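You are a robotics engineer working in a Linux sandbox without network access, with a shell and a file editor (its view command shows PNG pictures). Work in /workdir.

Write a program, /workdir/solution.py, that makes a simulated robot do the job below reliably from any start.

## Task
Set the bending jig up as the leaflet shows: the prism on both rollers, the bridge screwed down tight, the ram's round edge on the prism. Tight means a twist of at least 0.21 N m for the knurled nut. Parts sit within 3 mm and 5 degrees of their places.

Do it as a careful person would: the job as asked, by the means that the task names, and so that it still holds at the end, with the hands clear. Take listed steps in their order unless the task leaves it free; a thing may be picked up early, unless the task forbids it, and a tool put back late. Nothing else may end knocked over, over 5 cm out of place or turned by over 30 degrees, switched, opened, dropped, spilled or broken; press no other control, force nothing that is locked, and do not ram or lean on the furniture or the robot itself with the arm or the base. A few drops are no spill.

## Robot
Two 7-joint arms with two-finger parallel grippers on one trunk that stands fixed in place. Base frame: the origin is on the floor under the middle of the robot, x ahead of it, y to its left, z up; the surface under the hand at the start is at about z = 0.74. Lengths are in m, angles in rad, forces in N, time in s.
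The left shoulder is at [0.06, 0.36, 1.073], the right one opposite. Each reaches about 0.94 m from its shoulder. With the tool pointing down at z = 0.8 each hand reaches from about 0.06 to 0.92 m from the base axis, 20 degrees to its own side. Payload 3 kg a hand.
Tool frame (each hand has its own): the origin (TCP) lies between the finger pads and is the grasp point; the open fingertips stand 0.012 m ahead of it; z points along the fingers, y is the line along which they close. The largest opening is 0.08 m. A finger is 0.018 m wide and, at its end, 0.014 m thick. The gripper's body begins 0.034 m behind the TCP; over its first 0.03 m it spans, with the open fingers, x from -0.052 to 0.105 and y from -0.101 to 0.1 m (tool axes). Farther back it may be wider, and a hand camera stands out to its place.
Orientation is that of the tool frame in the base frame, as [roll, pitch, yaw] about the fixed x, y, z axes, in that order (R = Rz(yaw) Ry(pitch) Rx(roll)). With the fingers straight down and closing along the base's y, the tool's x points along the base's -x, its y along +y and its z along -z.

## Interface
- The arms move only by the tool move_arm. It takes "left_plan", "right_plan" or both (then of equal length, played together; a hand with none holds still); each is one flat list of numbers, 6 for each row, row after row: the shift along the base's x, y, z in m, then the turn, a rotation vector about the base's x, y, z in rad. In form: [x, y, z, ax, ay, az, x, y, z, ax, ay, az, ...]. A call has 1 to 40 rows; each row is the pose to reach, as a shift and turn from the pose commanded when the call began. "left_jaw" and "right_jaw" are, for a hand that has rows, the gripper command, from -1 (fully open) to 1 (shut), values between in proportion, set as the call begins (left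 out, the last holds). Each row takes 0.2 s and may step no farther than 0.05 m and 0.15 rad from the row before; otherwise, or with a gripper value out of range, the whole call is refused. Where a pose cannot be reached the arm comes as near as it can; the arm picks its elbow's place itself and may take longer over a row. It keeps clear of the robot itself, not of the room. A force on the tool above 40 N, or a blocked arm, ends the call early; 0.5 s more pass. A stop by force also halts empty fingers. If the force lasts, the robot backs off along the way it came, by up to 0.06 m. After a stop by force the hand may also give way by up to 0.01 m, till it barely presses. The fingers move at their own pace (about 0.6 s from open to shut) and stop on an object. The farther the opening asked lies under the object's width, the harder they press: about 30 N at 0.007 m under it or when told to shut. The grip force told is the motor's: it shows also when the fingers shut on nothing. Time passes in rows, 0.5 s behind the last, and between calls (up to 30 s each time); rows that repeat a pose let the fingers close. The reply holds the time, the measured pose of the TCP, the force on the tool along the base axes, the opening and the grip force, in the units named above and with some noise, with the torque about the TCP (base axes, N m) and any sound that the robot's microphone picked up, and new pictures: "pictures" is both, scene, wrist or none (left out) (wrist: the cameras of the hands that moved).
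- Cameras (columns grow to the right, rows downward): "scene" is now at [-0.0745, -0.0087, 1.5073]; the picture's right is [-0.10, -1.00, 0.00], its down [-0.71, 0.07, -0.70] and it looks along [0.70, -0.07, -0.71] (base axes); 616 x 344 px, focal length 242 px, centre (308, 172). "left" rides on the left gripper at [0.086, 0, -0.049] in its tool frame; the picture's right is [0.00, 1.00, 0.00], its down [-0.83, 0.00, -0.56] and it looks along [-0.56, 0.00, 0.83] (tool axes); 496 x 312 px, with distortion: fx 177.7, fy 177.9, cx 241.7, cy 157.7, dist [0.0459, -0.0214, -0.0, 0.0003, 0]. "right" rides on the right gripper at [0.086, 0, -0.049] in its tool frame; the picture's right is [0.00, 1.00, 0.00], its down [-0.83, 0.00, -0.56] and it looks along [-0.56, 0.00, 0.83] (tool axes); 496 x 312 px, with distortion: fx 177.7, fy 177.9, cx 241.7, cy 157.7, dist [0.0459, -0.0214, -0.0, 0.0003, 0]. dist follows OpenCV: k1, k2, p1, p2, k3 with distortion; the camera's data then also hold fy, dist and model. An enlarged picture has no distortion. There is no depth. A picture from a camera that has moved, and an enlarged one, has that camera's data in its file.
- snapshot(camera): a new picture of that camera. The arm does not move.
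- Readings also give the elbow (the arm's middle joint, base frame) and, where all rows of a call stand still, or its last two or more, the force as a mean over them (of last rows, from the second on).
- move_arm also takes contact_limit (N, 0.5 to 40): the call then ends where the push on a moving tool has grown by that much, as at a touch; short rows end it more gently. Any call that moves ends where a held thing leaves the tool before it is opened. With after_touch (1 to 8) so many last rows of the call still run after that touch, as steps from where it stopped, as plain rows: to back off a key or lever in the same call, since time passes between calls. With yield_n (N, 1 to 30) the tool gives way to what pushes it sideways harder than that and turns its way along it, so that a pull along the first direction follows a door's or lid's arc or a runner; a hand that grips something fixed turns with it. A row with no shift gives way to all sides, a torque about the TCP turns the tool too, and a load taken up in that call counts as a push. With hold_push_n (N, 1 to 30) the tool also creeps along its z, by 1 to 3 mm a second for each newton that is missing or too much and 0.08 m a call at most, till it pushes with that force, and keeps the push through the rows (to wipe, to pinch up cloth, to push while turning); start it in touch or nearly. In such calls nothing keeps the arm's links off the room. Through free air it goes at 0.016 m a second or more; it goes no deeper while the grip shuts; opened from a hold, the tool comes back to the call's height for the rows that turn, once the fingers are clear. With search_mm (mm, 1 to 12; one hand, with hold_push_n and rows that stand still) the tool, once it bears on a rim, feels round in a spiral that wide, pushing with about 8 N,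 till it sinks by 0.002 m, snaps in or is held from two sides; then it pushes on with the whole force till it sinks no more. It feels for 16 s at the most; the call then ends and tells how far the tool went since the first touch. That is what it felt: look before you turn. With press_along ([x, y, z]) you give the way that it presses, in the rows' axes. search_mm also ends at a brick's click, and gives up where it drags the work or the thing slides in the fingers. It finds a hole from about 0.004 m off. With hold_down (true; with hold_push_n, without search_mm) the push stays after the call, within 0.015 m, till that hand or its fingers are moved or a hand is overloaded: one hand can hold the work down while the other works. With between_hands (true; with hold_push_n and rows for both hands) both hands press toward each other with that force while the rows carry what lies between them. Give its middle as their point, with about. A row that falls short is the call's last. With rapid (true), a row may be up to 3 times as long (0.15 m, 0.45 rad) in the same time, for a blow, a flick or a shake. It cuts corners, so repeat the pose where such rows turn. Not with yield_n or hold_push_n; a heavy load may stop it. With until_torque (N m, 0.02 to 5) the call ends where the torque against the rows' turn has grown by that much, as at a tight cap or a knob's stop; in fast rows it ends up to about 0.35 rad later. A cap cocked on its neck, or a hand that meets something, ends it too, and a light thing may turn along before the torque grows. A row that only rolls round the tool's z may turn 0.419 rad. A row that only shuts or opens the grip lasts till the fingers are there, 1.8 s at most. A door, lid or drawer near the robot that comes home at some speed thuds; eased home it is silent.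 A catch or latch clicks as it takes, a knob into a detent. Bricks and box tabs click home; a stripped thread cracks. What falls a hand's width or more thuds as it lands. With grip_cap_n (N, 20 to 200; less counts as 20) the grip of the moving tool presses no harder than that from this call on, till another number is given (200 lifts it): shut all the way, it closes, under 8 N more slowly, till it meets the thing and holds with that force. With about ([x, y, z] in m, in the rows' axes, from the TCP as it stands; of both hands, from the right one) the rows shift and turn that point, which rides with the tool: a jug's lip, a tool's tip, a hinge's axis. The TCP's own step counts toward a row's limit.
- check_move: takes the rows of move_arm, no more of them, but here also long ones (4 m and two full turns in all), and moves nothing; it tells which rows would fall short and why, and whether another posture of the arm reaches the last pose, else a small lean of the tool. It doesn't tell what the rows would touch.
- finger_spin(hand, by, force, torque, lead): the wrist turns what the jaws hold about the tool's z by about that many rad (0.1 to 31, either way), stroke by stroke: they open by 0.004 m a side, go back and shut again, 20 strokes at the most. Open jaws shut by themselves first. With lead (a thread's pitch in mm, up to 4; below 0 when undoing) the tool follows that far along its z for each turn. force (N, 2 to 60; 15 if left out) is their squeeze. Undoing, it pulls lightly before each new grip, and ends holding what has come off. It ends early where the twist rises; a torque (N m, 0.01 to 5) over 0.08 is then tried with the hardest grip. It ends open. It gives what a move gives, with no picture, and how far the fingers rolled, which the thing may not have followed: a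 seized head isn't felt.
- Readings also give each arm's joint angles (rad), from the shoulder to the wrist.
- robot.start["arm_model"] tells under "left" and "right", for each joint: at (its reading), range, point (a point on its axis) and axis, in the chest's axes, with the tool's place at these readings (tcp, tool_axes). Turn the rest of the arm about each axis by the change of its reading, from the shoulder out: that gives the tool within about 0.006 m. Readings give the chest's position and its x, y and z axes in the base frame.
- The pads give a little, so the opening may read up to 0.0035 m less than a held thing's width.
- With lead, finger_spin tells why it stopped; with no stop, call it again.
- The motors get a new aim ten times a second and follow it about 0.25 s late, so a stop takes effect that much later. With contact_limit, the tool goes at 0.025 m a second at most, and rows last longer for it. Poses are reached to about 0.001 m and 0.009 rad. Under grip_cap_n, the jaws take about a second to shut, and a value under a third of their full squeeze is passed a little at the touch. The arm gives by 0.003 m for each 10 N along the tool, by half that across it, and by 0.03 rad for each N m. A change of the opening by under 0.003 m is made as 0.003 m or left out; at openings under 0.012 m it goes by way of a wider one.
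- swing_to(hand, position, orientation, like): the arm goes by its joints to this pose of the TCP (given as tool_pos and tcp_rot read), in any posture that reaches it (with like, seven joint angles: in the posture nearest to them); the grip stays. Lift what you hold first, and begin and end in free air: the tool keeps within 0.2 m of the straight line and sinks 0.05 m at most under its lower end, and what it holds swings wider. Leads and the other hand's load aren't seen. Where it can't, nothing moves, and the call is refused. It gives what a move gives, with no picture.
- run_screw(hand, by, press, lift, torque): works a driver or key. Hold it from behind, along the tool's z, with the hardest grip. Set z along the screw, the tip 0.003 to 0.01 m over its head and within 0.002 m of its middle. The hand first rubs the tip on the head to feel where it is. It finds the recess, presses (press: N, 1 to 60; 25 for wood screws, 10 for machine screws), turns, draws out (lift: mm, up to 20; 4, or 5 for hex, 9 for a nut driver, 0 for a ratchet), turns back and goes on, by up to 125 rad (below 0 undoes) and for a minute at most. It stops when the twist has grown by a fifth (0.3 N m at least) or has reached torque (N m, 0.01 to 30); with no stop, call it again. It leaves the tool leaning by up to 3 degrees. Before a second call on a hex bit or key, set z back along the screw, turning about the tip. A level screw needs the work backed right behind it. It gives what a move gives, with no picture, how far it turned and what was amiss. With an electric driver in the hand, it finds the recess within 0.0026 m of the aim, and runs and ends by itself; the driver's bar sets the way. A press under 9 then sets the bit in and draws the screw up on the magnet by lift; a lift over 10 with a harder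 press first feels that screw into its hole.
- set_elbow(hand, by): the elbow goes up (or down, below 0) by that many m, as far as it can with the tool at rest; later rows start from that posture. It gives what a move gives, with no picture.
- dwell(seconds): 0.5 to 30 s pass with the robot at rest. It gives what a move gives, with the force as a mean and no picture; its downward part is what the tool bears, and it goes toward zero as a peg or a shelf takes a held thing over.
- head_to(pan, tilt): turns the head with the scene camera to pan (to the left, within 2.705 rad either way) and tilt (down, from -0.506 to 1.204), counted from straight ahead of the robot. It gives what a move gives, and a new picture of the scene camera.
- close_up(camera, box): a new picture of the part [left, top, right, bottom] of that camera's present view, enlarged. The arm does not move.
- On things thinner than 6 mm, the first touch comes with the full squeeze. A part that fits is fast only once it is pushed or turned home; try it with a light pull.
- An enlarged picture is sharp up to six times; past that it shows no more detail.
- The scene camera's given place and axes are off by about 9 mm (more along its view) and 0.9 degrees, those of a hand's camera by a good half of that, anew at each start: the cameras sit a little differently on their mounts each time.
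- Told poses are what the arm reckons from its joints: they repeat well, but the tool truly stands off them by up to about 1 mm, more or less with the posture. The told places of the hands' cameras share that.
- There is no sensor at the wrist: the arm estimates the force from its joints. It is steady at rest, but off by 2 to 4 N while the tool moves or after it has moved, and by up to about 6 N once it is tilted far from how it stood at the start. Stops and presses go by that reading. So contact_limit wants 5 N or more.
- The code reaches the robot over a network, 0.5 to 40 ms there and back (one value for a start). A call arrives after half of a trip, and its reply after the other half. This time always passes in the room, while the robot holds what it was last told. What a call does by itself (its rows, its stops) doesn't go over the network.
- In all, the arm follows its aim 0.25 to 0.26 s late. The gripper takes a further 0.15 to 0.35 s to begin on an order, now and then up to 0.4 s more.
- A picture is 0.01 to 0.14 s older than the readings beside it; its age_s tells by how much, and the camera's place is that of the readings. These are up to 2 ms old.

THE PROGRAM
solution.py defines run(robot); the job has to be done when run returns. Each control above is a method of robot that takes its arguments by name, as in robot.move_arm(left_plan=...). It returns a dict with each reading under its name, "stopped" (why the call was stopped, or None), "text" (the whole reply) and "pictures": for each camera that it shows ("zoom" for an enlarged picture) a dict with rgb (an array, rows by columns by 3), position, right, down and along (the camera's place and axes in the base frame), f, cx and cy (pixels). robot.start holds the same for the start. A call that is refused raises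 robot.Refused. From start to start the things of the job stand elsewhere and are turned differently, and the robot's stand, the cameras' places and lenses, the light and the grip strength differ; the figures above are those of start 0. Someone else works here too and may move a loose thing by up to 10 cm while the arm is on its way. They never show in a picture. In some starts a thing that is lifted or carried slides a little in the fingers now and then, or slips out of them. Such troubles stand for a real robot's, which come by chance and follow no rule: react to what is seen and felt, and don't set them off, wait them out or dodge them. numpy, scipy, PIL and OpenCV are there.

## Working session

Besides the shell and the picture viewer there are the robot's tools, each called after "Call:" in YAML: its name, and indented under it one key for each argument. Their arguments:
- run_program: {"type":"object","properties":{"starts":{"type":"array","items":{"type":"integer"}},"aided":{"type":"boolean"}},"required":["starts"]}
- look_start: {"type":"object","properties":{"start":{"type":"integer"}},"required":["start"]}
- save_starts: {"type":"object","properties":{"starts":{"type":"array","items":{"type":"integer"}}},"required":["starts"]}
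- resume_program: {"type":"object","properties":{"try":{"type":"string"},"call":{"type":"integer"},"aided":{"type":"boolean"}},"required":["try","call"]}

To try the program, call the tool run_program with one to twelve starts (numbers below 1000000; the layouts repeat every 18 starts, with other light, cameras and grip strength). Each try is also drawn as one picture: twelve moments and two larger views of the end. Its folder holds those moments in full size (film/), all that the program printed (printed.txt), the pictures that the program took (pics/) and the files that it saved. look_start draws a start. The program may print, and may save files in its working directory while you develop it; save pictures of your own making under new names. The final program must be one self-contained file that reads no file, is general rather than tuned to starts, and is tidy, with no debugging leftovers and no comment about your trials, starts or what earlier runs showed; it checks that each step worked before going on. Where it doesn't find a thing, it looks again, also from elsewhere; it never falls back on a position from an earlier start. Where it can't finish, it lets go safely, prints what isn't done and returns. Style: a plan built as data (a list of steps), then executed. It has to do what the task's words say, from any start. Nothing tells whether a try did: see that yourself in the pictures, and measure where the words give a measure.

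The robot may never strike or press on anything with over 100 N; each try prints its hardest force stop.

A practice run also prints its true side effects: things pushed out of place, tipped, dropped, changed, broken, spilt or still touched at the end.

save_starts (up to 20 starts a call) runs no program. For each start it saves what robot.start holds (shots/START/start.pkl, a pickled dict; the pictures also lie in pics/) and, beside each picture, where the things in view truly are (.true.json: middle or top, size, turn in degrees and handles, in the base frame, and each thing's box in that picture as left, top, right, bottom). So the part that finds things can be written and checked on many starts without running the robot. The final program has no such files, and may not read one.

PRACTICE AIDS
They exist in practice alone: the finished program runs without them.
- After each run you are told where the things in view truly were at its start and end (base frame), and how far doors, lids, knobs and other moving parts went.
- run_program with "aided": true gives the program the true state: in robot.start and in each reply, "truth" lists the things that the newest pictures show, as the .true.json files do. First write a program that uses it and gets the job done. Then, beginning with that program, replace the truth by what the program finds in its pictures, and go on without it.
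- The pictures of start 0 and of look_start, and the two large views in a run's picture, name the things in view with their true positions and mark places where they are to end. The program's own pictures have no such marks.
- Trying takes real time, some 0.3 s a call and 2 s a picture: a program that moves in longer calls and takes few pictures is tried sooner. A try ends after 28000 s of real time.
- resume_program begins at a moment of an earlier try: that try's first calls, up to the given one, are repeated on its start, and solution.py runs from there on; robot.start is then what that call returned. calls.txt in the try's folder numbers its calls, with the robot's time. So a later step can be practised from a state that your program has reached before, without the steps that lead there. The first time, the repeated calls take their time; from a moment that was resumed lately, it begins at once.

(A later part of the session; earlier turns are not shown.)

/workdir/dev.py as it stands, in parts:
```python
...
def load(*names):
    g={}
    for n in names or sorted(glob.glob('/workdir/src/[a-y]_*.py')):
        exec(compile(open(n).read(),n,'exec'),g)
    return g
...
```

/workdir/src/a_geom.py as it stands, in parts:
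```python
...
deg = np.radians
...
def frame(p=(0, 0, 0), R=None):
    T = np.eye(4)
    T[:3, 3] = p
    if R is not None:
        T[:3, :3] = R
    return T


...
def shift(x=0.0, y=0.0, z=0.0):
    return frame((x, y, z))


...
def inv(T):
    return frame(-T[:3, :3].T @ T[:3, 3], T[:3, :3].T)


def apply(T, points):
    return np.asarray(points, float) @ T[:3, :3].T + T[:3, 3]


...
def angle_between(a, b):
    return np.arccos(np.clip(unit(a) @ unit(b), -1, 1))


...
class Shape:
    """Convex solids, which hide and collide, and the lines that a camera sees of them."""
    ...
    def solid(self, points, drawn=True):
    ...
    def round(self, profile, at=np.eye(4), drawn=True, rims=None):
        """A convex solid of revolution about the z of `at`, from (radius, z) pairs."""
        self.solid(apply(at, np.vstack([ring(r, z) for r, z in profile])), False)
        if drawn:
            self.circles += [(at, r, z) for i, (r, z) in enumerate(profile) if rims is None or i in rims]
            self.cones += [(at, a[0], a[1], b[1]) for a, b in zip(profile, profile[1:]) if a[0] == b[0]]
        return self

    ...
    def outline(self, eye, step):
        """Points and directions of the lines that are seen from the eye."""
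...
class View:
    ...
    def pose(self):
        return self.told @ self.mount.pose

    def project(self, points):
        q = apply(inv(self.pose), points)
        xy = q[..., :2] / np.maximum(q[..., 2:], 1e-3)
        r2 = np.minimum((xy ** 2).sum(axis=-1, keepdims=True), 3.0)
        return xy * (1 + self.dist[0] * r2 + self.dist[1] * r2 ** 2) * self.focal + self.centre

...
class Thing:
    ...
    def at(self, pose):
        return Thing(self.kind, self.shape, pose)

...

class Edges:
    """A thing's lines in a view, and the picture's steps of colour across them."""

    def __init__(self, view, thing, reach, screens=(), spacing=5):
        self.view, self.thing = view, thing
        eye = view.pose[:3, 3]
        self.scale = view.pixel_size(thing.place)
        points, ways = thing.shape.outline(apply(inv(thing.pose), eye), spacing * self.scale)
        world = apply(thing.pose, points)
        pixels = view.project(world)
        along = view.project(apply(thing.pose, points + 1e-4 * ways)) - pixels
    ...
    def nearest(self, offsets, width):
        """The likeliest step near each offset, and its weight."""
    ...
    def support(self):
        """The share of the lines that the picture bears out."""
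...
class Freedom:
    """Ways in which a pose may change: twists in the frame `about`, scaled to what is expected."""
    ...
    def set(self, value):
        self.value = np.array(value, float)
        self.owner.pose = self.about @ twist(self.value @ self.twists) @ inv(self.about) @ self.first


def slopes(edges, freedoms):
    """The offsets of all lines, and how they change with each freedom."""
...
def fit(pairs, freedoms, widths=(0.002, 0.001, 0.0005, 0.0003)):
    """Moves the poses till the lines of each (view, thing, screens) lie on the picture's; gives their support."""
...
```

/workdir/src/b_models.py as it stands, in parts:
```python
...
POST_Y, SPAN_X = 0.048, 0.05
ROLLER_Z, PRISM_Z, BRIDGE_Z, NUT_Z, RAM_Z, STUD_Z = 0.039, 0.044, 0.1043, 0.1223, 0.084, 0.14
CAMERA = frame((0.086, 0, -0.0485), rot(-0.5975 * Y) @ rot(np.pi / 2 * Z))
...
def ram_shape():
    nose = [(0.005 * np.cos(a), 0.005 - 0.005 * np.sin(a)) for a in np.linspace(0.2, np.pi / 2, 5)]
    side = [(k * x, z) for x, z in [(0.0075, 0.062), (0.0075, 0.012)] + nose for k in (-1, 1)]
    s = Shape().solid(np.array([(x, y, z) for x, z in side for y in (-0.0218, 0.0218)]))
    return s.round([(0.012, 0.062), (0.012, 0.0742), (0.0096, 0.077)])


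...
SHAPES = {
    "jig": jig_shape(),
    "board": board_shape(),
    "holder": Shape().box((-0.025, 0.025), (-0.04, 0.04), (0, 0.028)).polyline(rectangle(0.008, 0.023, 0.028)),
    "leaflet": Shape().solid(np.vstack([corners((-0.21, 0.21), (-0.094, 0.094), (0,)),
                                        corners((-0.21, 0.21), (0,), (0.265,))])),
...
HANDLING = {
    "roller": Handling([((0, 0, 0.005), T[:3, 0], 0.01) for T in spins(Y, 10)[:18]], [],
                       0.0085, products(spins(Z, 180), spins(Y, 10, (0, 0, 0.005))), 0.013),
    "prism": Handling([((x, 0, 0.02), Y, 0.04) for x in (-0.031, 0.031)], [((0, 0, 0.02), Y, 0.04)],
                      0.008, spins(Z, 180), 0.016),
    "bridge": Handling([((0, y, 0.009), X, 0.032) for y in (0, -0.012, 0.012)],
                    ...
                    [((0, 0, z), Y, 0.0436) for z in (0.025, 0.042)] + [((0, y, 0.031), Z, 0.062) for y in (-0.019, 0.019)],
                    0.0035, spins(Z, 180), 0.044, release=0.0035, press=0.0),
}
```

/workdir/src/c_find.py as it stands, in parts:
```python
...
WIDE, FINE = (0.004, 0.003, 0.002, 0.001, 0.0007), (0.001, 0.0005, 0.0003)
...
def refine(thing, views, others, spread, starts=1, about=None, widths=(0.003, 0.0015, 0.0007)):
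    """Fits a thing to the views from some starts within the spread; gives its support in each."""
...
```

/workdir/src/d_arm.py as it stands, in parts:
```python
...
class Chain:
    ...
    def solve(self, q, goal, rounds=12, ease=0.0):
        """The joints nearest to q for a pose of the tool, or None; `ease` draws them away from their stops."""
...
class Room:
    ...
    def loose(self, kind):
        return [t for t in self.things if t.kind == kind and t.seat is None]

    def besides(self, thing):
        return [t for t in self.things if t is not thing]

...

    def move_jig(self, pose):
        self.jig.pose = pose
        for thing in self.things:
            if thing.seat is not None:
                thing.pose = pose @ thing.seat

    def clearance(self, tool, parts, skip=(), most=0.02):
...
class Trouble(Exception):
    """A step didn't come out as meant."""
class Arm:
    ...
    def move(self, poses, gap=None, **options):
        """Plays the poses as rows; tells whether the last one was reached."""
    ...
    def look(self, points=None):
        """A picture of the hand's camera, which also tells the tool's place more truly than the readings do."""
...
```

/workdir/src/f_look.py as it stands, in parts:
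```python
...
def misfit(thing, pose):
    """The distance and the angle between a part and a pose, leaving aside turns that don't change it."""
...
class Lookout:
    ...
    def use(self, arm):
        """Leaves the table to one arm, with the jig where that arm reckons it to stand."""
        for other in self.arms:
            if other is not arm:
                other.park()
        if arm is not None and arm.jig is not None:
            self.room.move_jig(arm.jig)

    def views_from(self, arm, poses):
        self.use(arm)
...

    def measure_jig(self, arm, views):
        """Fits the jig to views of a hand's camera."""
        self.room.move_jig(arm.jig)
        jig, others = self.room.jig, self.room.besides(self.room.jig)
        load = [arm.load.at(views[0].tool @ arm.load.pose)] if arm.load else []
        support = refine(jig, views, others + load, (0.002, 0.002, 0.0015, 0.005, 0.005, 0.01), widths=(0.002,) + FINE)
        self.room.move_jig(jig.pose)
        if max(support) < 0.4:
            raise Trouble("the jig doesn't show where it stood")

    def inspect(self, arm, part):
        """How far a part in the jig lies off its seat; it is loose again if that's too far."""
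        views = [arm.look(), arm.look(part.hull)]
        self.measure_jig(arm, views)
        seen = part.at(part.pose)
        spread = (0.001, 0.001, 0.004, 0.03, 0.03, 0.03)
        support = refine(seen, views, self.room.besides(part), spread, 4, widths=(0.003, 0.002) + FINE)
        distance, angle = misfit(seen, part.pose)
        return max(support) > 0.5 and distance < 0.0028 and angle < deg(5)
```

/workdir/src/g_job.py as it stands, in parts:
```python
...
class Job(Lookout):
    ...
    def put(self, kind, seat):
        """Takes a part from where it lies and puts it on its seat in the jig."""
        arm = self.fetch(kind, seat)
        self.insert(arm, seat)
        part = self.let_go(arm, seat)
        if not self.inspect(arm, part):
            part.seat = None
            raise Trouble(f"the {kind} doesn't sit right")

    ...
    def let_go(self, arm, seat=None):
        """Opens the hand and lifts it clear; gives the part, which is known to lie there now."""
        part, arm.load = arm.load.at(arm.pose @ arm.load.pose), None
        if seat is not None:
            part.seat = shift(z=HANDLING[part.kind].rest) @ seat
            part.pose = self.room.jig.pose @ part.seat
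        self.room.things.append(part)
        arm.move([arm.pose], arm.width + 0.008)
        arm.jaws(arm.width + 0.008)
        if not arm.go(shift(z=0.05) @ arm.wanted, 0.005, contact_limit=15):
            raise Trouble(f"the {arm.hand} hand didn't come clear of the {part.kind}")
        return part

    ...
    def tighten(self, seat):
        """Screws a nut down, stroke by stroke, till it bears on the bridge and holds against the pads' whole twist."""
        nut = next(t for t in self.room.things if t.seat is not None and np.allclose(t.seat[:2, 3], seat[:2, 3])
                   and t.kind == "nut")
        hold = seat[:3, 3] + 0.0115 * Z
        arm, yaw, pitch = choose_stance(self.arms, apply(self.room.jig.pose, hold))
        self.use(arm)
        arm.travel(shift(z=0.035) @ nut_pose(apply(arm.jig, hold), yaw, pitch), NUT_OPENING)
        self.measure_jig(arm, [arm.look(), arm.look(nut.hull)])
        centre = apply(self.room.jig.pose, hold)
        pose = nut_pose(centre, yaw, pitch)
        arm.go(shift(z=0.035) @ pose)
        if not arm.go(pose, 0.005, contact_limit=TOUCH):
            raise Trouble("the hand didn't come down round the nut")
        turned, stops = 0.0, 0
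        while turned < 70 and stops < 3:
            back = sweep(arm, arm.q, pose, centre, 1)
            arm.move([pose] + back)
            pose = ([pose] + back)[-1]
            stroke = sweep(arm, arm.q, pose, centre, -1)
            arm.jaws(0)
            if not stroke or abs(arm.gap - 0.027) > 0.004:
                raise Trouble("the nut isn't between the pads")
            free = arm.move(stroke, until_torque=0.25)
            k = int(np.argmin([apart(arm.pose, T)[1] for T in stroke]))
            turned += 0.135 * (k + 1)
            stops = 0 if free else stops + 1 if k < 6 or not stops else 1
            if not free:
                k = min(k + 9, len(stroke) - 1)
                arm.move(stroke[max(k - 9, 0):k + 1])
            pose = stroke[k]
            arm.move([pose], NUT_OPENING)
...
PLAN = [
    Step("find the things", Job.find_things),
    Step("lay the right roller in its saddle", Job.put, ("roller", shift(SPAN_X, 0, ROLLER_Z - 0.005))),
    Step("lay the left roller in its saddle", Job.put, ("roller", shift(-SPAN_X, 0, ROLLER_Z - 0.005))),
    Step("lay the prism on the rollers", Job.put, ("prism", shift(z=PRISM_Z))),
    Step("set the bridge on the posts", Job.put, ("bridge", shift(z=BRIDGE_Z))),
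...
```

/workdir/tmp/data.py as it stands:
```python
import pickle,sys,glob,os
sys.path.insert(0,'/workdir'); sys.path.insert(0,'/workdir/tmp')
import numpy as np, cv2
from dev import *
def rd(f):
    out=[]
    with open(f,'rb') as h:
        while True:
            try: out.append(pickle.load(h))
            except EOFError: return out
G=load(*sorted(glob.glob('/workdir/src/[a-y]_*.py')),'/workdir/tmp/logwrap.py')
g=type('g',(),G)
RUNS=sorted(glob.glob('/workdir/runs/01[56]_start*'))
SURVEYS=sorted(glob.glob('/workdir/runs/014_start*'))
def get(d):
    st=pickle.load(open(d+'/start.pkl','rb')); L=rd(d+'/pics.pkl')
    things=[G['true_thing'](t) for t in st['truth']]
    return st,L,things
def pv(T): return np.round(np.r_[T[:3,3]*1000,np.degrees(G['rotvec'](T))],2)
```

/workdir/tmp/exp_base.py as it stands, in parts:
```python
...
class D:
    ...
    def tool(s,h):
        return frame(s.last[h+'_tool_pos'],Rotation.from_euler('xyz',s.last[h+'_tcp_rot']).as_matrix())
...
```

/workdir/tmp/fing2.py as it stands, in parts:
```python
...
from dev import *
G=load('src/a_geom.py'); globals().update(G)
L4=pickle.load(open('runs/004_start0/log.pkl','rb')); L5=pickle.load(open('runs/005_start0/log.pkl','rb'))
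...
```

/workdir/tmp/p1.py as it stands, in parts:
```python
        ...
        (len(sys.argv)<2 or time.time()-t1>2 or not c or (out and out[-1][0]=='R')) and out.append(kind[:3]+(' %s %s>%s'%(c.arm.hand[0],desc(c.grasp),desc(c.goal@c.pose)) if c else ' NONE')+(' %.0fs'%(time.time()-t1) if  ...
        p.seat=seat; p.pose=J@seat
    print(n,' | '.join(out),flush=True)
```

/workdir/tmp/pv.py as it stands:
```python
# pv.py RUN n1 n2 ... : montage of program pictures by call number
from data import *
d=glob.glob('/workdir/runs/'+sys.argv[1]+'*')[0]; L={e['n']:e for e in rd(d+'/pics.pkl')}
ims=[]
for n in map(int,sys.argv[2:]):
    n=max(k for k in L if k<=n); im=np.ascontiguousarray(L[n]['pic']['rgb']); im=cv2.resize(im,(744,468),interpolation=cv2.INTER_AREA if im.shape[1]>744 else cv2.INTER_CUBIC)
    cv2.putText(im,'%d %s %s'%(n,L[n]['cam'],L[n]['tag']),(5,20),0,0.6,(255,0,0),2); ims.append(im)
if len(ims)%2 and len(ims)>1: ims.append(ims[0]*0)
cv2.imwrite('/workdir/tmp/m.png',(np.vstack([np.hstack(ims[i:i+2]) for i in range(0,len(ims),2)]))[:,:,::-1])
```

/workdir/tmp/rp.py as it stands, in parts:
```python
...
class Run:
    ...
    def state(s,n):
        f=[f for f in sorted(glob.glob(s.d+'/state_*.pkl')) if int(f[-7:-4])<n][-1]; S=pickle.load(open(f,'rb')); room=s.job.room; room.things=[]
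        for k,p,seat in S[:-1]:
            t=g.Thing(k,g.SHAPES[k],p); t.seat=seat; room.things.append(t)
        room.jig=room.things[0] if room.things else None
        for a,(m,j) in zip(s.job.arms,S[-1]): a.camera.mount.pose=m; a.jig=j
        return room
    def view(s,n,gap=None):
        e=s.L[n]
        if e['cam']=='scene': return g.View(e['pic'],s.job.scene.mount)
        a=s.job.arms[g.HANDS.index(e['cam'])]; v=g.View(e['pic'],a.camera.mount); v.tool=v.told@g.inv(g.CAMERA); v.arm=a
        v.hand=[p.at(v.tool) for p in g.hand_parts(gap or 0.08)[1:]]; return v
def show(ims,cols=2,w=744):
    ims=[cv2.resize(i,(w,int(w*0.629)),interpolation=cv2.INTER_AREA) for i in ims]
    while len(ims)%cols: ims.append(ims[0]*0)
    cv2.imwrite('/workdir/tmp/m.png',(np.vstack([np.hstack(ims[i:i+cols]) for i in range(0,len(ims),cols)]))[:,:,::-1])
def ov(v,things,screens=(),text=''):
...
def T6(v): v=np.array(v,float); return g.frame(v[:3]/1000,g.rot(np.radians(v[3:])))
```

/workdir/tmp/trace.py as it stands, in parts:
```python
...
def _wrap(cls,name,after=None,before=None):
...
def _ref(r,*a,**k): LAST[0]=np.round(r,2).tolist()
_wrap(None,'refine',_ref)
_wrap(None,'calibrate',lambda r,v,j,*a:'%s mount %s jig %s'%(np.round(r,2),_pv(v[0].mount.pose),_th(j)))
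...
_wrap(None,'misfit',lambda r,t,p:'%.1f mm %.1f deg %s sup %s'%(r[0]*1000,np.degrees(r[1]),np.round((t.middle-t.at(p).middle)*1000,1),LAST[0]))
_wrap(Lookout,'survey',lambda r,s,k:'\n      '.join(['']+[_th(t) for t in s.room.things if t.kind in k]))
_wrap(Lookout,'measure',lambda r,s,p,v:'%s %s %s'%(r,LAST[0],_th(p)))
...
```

View /workdir/tmp/m.png

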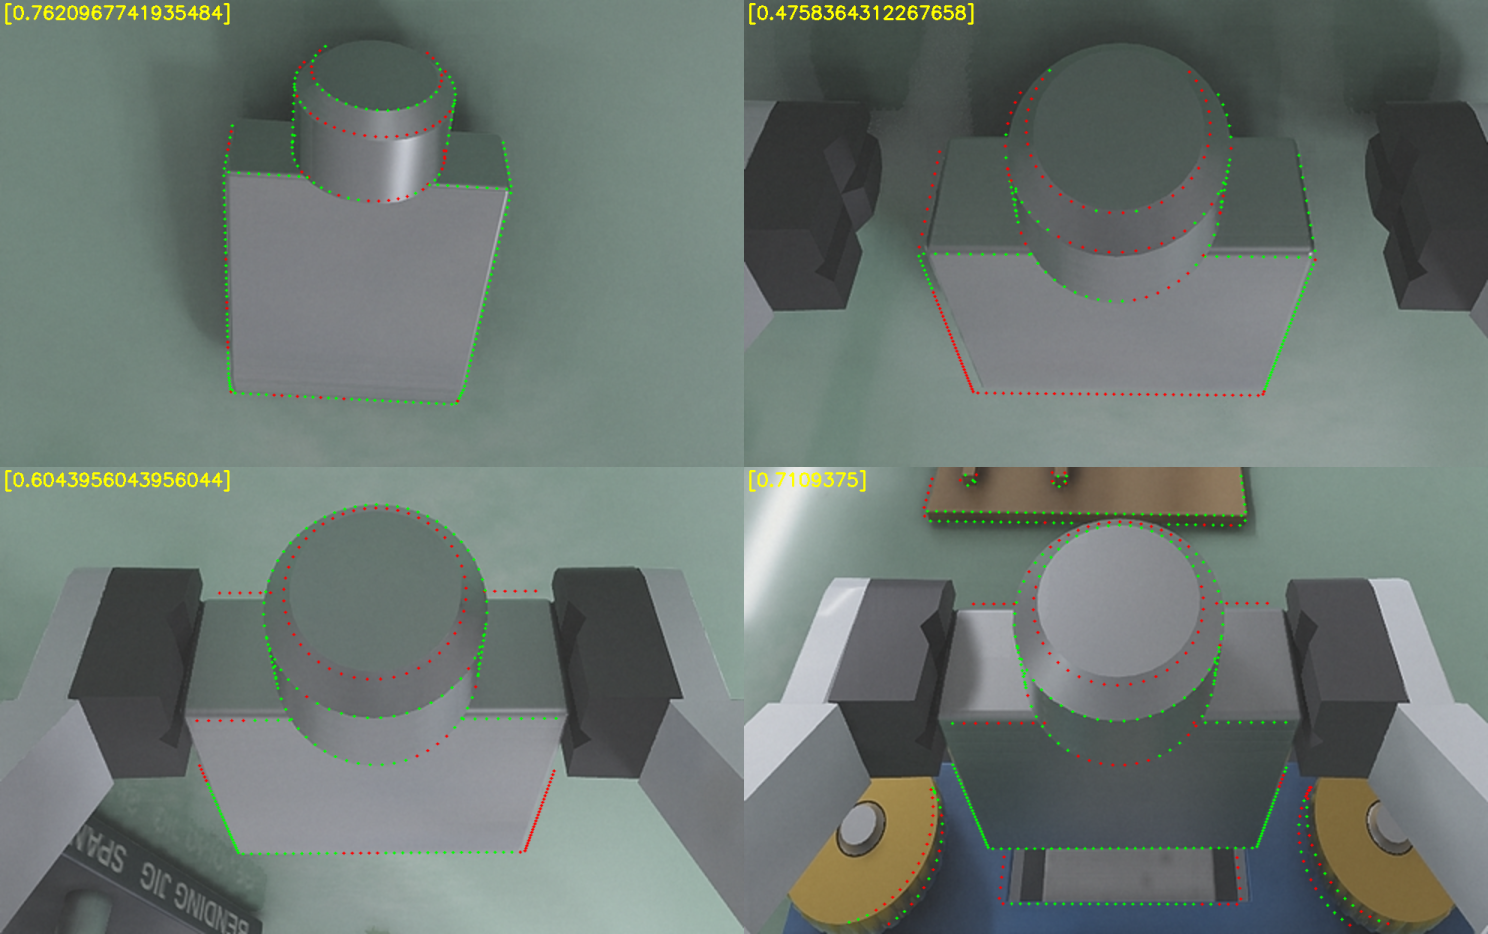

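```bash
cd /workdir/tmp; grep -n "measure.*ram\|measure_load" ../runs/017_start9/printed.txt | tail -18 | cut -c1-150; cat > df.py <<'EOF'
from rp import *
from scipy.spatial import cKDTree
def joint(build,D,keys,groups,widths=(.001,.001,.0007,.0005,.0004,.0003,.0003,.0003),spread=(.002,.002,.002,.03,.03,.03)):
    mk=lambda d:build(type('d',(),d))
    F=[g.Freedom(T,spread,g.frame(T.middle)) for T,V in groups]
    for wd in widths:
        sh=mk(D); alt=[mk({**D,k:D[k]+1e-4}) for k in keys]; rows=[]; rhs=[]; W=[]
        for i,(T,V) in enumerate(groups):
            T.shape=sh
            for v in V:
                e=g.Edges(v,T,3*wd,v.hand+getattr(v,'screens',[]),spacing=5); w,wt=e.nearest(np.zeros(len(e.points)),max(.8,wd/e.scale)); eye=g.apply(g.inv(T.pose),v.pose[:3,3]); T0=[]
                def res(shape):
                    sol=shape.solids; shape.solids=[]; P,Wy=shape.outline(eye,0.0003); shape.solids=sol; tree=cKDTree(P)
                    if not T0: T0.append(Wy[tree.query(e.points)[1]])
                    _,idx=tree.query(e.points,k=6); idx=idx[np.arange(len(idx)),(np.abs((Wy[idx]*T0[0][:,None]).sum(2))>0.9).argmax(1)]
                    q=P[idx]+Wy[idx]*((e.points-P[idx])*Wy[idx]).sum(1,keepdims=True)
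                    return ((v.project(g.apply(T.pose,q))-e.pixels)*e.normals).sum(1)
                r0=res(sh); Jd=np.column_stack([(res(a)-r0)*10 for a in alt]); b,Jp=g.slopes([e],[F[i]]); n=Jp.shape[1]
                J=np.zeros((len(r0),len(keys)+n*len(groups))); J[:,:len(keys)]=Jd; J[:,len(keys)+n*i:len(keys)+n*i+n]=Jp; rows.append(J); rhs.append(w); W.append(wt)
        J=np.vstack(rows); w=np.concatenate(rhs); wt=np.concatenate(W)*.1; val=np.r_[np.zeros(len(keys)),np.concatenate([f.value for f in F])]
        dx=np.linalg.solve((J.T*wt)@J+np.eye(J.shape[1]),(J.T*wt)@w-val)
        for k,x in zip(keys,dx): D[k]+=x*1e-3
        for i,f in enumerate(F): f.set(f.value+dx[len(keys)+n*i:len(keys)+n*i+n])
    sh=mk(D)
    for T,V in groups: T.shape=sh
    print({k:round(float(x)*1000,2) for k,x in D.items()}); print([np.round([g.Edges(v,T,.001,v.hand).support() for v in V],2).tolist() for T,V in groups])
if __name__=='__main__':
    def build(d):
        nose=[(0.005*np.cos(a),0.005-0.005*np.sin(a)) for a in np.linspace(0.2,np.pi/2,5)]
        side=[(k*x,z) for x,z in [(d.t,d.z1),(d.t,d.z0)]+nose for k in (-1,1)]
        s=g.Shape().solid(np.array([(x,y,z) for x,z in side for y in (-d.w,d.w)]))
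        return s.round([(d.R,d.z1),(d.R,d.z2),(d.r,d.z3)])
    D=dict(t=.0072,w=.0218,z1=.062,z0=.012,R=.012,z2=.0742,r=.0092,z3=.077); groups=[]
    import re
    for name in ('017_start1','017_start9'):
        r=Run(name); lines=open(r.d+'/printed.txt').read().split('===== stand the ram')[1:]
        for blk in lines:
            ms=[int(l.split()[0]) for l in blk.split('\n') if ' measure True' in l]; ls=[(int(l.split()[0]),eval(l.split('] ')[1]+']')) for l in blk.split('\n') if 'measure_load' in l]
            room=r.state(ms[0]); ram=room.loose('ram')[0]; V=[r.view(n,.064) for n in ms[-2:]]; g.refine(ram,V,[],g.ON_TABLE,3); groups.append((ram,V))
            for n,p in ls:
                v=r.view(n,.044); groups.append((ram.at(v.tool@T6(p)),[v]))
    joint(build,D,['t','z1','R','z2','r','z3'],groups)
    for T,V in groups: print(pv(g.inv(V[-1].tool)@T.pose),np.round(T.middle*1000,1),np.degrees(g.angle_between(T.pose[:3,2],g.Z)).round(1))
    show([ov(V[-1],[T]) for T,V in groups[:3]+groups[14:15]])
EOF
OMP_NUM_THREADS=1 python3 df.py
```

```text
152: 228  447  measure_load [0.93] [-0.6, -0.0, 14.2, 23.5, 178.4, -0.2] err [-1.1, 0.2, 0.4] tilt 0 
154: 231  449   measure_load [0.94] [-0.7, 0.0, 14.3, 23.5, 178.4, -0.4] err [-1.4, 1.0, 0.2] tilt 1 
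156: 233  451   measure_load [0.93] [-0.6, 0.0, 14.3, -23.5, -178.4, 0.4] err [-1.4, 0.3, 0.3] tilt 1 
194: 330  721  measure True [0.77] ram [528.9, -93.8, 749.6] yaw -45 tilt 84 err [-0.1, -0.8, -0.4] tilt 84 
196: 333  726  measure True [0.73, 0.71] ram [528.6, -93.5, 749.0] yaw -47 tilt 85 err [-0.4, -0.5, -1.0] tilt 84 
197: 337  730  measure_load [0.82] [-61.0, -0.2, 9.8, -133.0, -0.1, -121.1] err [-0.3, 0.5, -0.9] tilt 84 
199: 341  741   measure_load [0.66] [-60.4, -0.1, 9.4, -133.0, -0.1, -121.0] err [0.4, -0.7, -1.4] tilt 0 
219: 353  776  measure True [0.7] ram [499.8, 81.0, 749.7] yaw -135 tilt 84 err [-1.2, 0.0, -0.3] tilt 84 
221: 356  781  measure True [0.87, 0.65] ram [500.5, 81.7, 748.6] yaw -136 tilt 85 err [-0.5, 0.7, -1.4] tilt 84 
222: 360  786  measure_load [0.69] [-59.5, 0.0, 9.2, 133.0, 0.0, 121.2] err [-0.4, 0.9, -0.4] tilt 84 
243: 372  816  measure True [0.68] ram [499.3, 80.3, 749.8] yaw 150 tilt 84 err [-0.7, 0.3, -0.2] tilt 84 
245: 375  821  measure True [0.78, 0.7] ram [499.9, 79.9, 748.9] yaw 150 tilt 85 err [-0.1, -0.1, -1.1] tilt 84 
246: 379  825  measure_load [0.65] [-61.2, 0.4, 8.9, 132.4, -0.4, 121.7] err [-0.8, -0.1, -1.1] tilt 84 
248: 382  832   measure_load [0.76] [-60.8, 0.5, 9.1, 133.0, -0.6, 120.7] err [-1.2, 1.4, -0.7] tilt 0 
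268: 394  866  measure True [0.75] ram [499.7, 100.1, 749.6] yaw 150 tilt 84 err [-1.3, 1.1, -0.4] tilt 84 
270: 397  872  measure True [0.78, 0.63] ram [500.1, 99.9, 749.1] yaw 150 tilt 85 err [-0.9, 0.9, -0.9] tilt 84 
271: 401  876  measure_load [0.64] [-61.5, -0.1, 9.2, -132.3, -0.0, -121.9] err [-0.5, 0.4, -1.1] tilt 84 
273: 404  883   measure_load [0.75] [-61.2, -0.2, 9.3, -133.1, -0.0, -120.9] err [-0.9, 0.5, -0.8] tilt 0 
{'t': 6.72, 'w': 21.8, 'z1': 62.03, 'z0': 12.0, 'R': 12.04, 'z2': 74.29, 'r': 9.04, 'z3': 77.37}
[[0.86, 0.84], [0.83], [0.89], [0.89, 0.85], [0.93], [0.89], [0.9, 0.89], [0.92], [0.89], [0.9, 0.92], [0.93], [0.9], [0.8, 0.88], [0.9], [0.88], [0.94, 0.86], [0.95], [0.83, 0.88], [0.9], [0.89], [0.82, 0.81], [0.9], [0.91]]
[-60.31  -0.27   8.49 132.63   0.7  121.14] [ 444.  -130.   749.6] 84.1
[-60.68   0.18   8.95 132.71  -0.17 121.54] [ 443.3 -130.9  819.5] 84.4
[-6.0760e+01 -1.0000e-02  9.0400e+00 -1.3267e+02  1.9000e-01 -1.2147e+02] [707.4  39.5 918.1] 0.4
[-6.0730e+01 -8.0000e-01  8.4500e+00 -1.3270e+02 -1.0000e-01 -1.2154e+02] [499.6  39.3 749.6] 84.4
[-6.0330e+01 -9.0000e-02  8.9700e+00 -1.3287e+02  2.0000e-02 -1.2120e+02] [498.7  38.9 819.2] 84.0
[ -60.46    0.      9.17 -132.99    0.17 -121.13] [708.4  39.7 918.5] 0.3
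[-60.45  -0.55   9.48 132.77   0.27 121.43] [499.1  39.6 749.5] 84.3
[-6.0910e+01  1.3000e-01  9.4600e+00  1.3290e+02 -1.9000e-01  1.2134e+02] [498.9  40.  819.1] 84.3
[-61.18   0.19   9.73 132.96  -0.31 121.23] [707.5  39.6 917.9] 0.4
[ -60.58   -0.2     8.96 -132.6    -0.45 -121.57] [499.   40.1 749.3] 84.3
[ -60.91   -0.41    9.17 -132.56   -0.51 -121.33] [498.6  40.3 819.4] 84.4
[ -61.12   -0.36    9.4  -132.63   -0.33 -121.24] [708.4  39.5 918.7] 0.3
[ -60.52    0.32    8.4  -132.5    -0.22 -121.79] [528.9 -93.7 749.6] 84.4
[ -60.61   -0.28    9.06 -132.65   -0.38 -121.36] [529.1 -94.  819.7] 84.1
[ -60.55   -0.67    9.   -132.5    -0.76 -121.27] [708.2  89.1 918.7] 0.6
[-60.5    0.17   9.07 132.65   0.26 120.92] [499.6  80.9 749.7] 84.3
[ -59.69   -0.38    8.57 -132.37   -0.44 -121.71] [498.7  80.7 819.9] 84.6
[-60.59  -0.21   8.48 132.94   0.35 121.14] [499.   80.3 749.9] 84.4
[-60.92   0.61   8.25 132.33  -0.72 121.38] [498.8  81.  819.7] 84.6
[-60.64   0.61   8.16 132.37  -0.64 121.27] [706.8  91.9 918.8] 0.3
[-6.0370e+01  1.0000e-01  8.4300e+00  1.3276e+02  6.0000e-02  1.2107e+02] [499.3 100.3 750.1] 84.4
[-6.1280e+01 -1.3000e-01  8.5000e+00 -1.3249e+02 -2.0000e-02 -1.2165e+02] [499.2 100.6 819.8] 84.6
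[ -60.95   -0.14    8.42 -132.48    0.21 -121.45] [707.   92.  918.8] 0.3
```

```bash
cd /workdir; cat > tmp/ed.py <<'EOF'
def sub(f,a,b,n=1):
    s=open(f).read(); assert s.count(a)>=1,(f,a); open(f,'w').write(s.replace(a,b) if n==0 else s.replace(a,b,n))
A,B,C,D,E,F,G=['/workdir/src/'+x for x in('a_geom.py','b_models.py','c_find.py','d_arm.py','e_choose.py','f_look.py','g_job.py')]
EOF
cd tmp; python3 - <<'EOF'
from ed import *
sub(B,"[(0.0075, 0.062), (0.0075, 0.012)]","[(0.0068, 0.062), (0.0068, 0.012)]")
sub(B,"(0.012, 0.0742), (0.0096, 0.077)","(0.012, 0.0743), (0.009, 0.0773)")
sub(B,"0.039, 0.044, 0.1043, 0.1223, 0.084, 0.14","0.0398, 0.0445, 0.1043, 0.1223, 0.0845, 0.14")
sub(B,"release=0.0035","release=0.003")
sub(C,"84.5","84.4")
sub(A,'''

class Edges:''','''

class Seated(Thing):
    """A part that sits in the jig, and so goes with it."""

    def __init__(self, kind, jig, seat):
        self.kind, self.shape, self.jig, self.seat = kind, SHAPES[kind], jig, seat

    @property
    def pose(self):
        return self.jig.pose @ self.seat


class Edges:''')
sub(D,'''    def move_jig(self, pose):
        self.jig.pose = pose
        for thing in self.things:
            if thing.seat is not None:
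                thing.pose = pose @ thing.seat
''','''    def seated(self, kind):
        return [t for t in self.things if t.kind == kind and t.seat is not None]

    def swap(self, thing, new):
        self.things[self.things.index(thing)] = new
        return new
''')
sub(F,"self.room.move_jig(arm.jig)\n\n","self.room.jig.pose = arm.jig\n\n")
s=open(F).read(); i=s.index("    def measure_jig"); s=s[:i]+'''    def measure_jig(self, arm, views):
        """Fits the jig to views of a hand's camera; once both nuts are on, they and the bridge count as part of it."""
        jig, nuts = self.room.jig, self.room.seated("nut")
        marks = [jig] + (nuts + self.room.seated("bridge") if len(nuts) == 2 else [])
        jig.pose, load = arm.jig, [arm.load.at(views[0].tool @ arm.load.pose)] if arm.load else []
        freedom = Freedom(jig, (0.002, 0.002, 0.0015, 0.005, 0.005, 0.01), jig.pose @ shift(z=0.06))
        pairs = [(view, mark, self.room.things + load + view.hand) for view in views for mark in marks]
        if max(fit(pairs, [freedom], (0.002,) + FINE)) < 0.4:
            raise Trouble("the jig doesn't show where it stood")

    def inspect(self, arm, part):
        """Whether a part in the jig is seen to lie on its seat."""
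        views = [arm.look(), arm.look(part.hull)]
        self.measure_jig(arm, views)
        seen = part.at(part.pose)
        spread = (0.001, 0.001, 0.004, 0.03, 0.03, 0.03)
        support = refine(seen, views, self.room.besides(part), spread, 4, widths=(0.003, 0.002) + FINE)
        distance, angle = misfit(seen, part.pose)
        return max(support) > 0.5 and distance < 0.0028 and angle < deg(5)
'''
open(F,'w').write(s)
sub(G,"            part.seat = None\n","            self.room.swap(part, part.at(part.pose))\n")
sub(G,'''            part.seat = shift(z=HANDLING[part.kind].rest) @ seat
            part.pose = self.room.jig.pose @ part.seat
''','''            part = Seated(part.kind, self.room.jig, shift(z=HANDLING[part.kind].rest) @ seat)
''')
sub(G,'''        nut = next(t for t in self.room.things if t.seat is not None and np.allclose(t.seat[:2, 3], seat[:2, 3])
                   and t.kind == "nut")
''','''        nut = self.room.seated("nut")[-1]
''')
sub(G,'''        turned, stops = 0.0, 0
''','''        turned, stops, stride = 0.0, 0, 1 if pitch else 3
''')
sub(G,"arm.move([pose] + back)","arm.move([pose] + back[::-stride][::-1])")
sub(G,"arm.move(stroke, until_torque=0.25)","arm.move(stroke[::-1 if stops else -stride][::-1], until_torque=0.25)")
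sub('/workdir/tmp/trace.py',"_wrap(None,'refine',_ref)","_wrap(None,'refine',_ref); _wrap(None,'fit',_ref)")
sub('/workdir/tmp/trace.py',"for t in s.room.things if t.kind in k]","for t in s.room.things if t.kind in k and t.seat is None]")
sub('/workdir/tmp/p1.py',"p.seat=seat; p.pose=J@seat","room.swap(p,g.Seated(kind,room.jig,seat))")
sub('/workdir/tmp/rp.py',"t=g.Thing(k,g.SHAPES[k],p); t.seat=seat; room.things.append(t)","room.things.append(g.Thing(k,g.SHAPES[k],p) if seat is None else g.Seated(k,room.things[0],seat))")
EOF
cd ..; sh dev.sh
```

```text
(no output)
```

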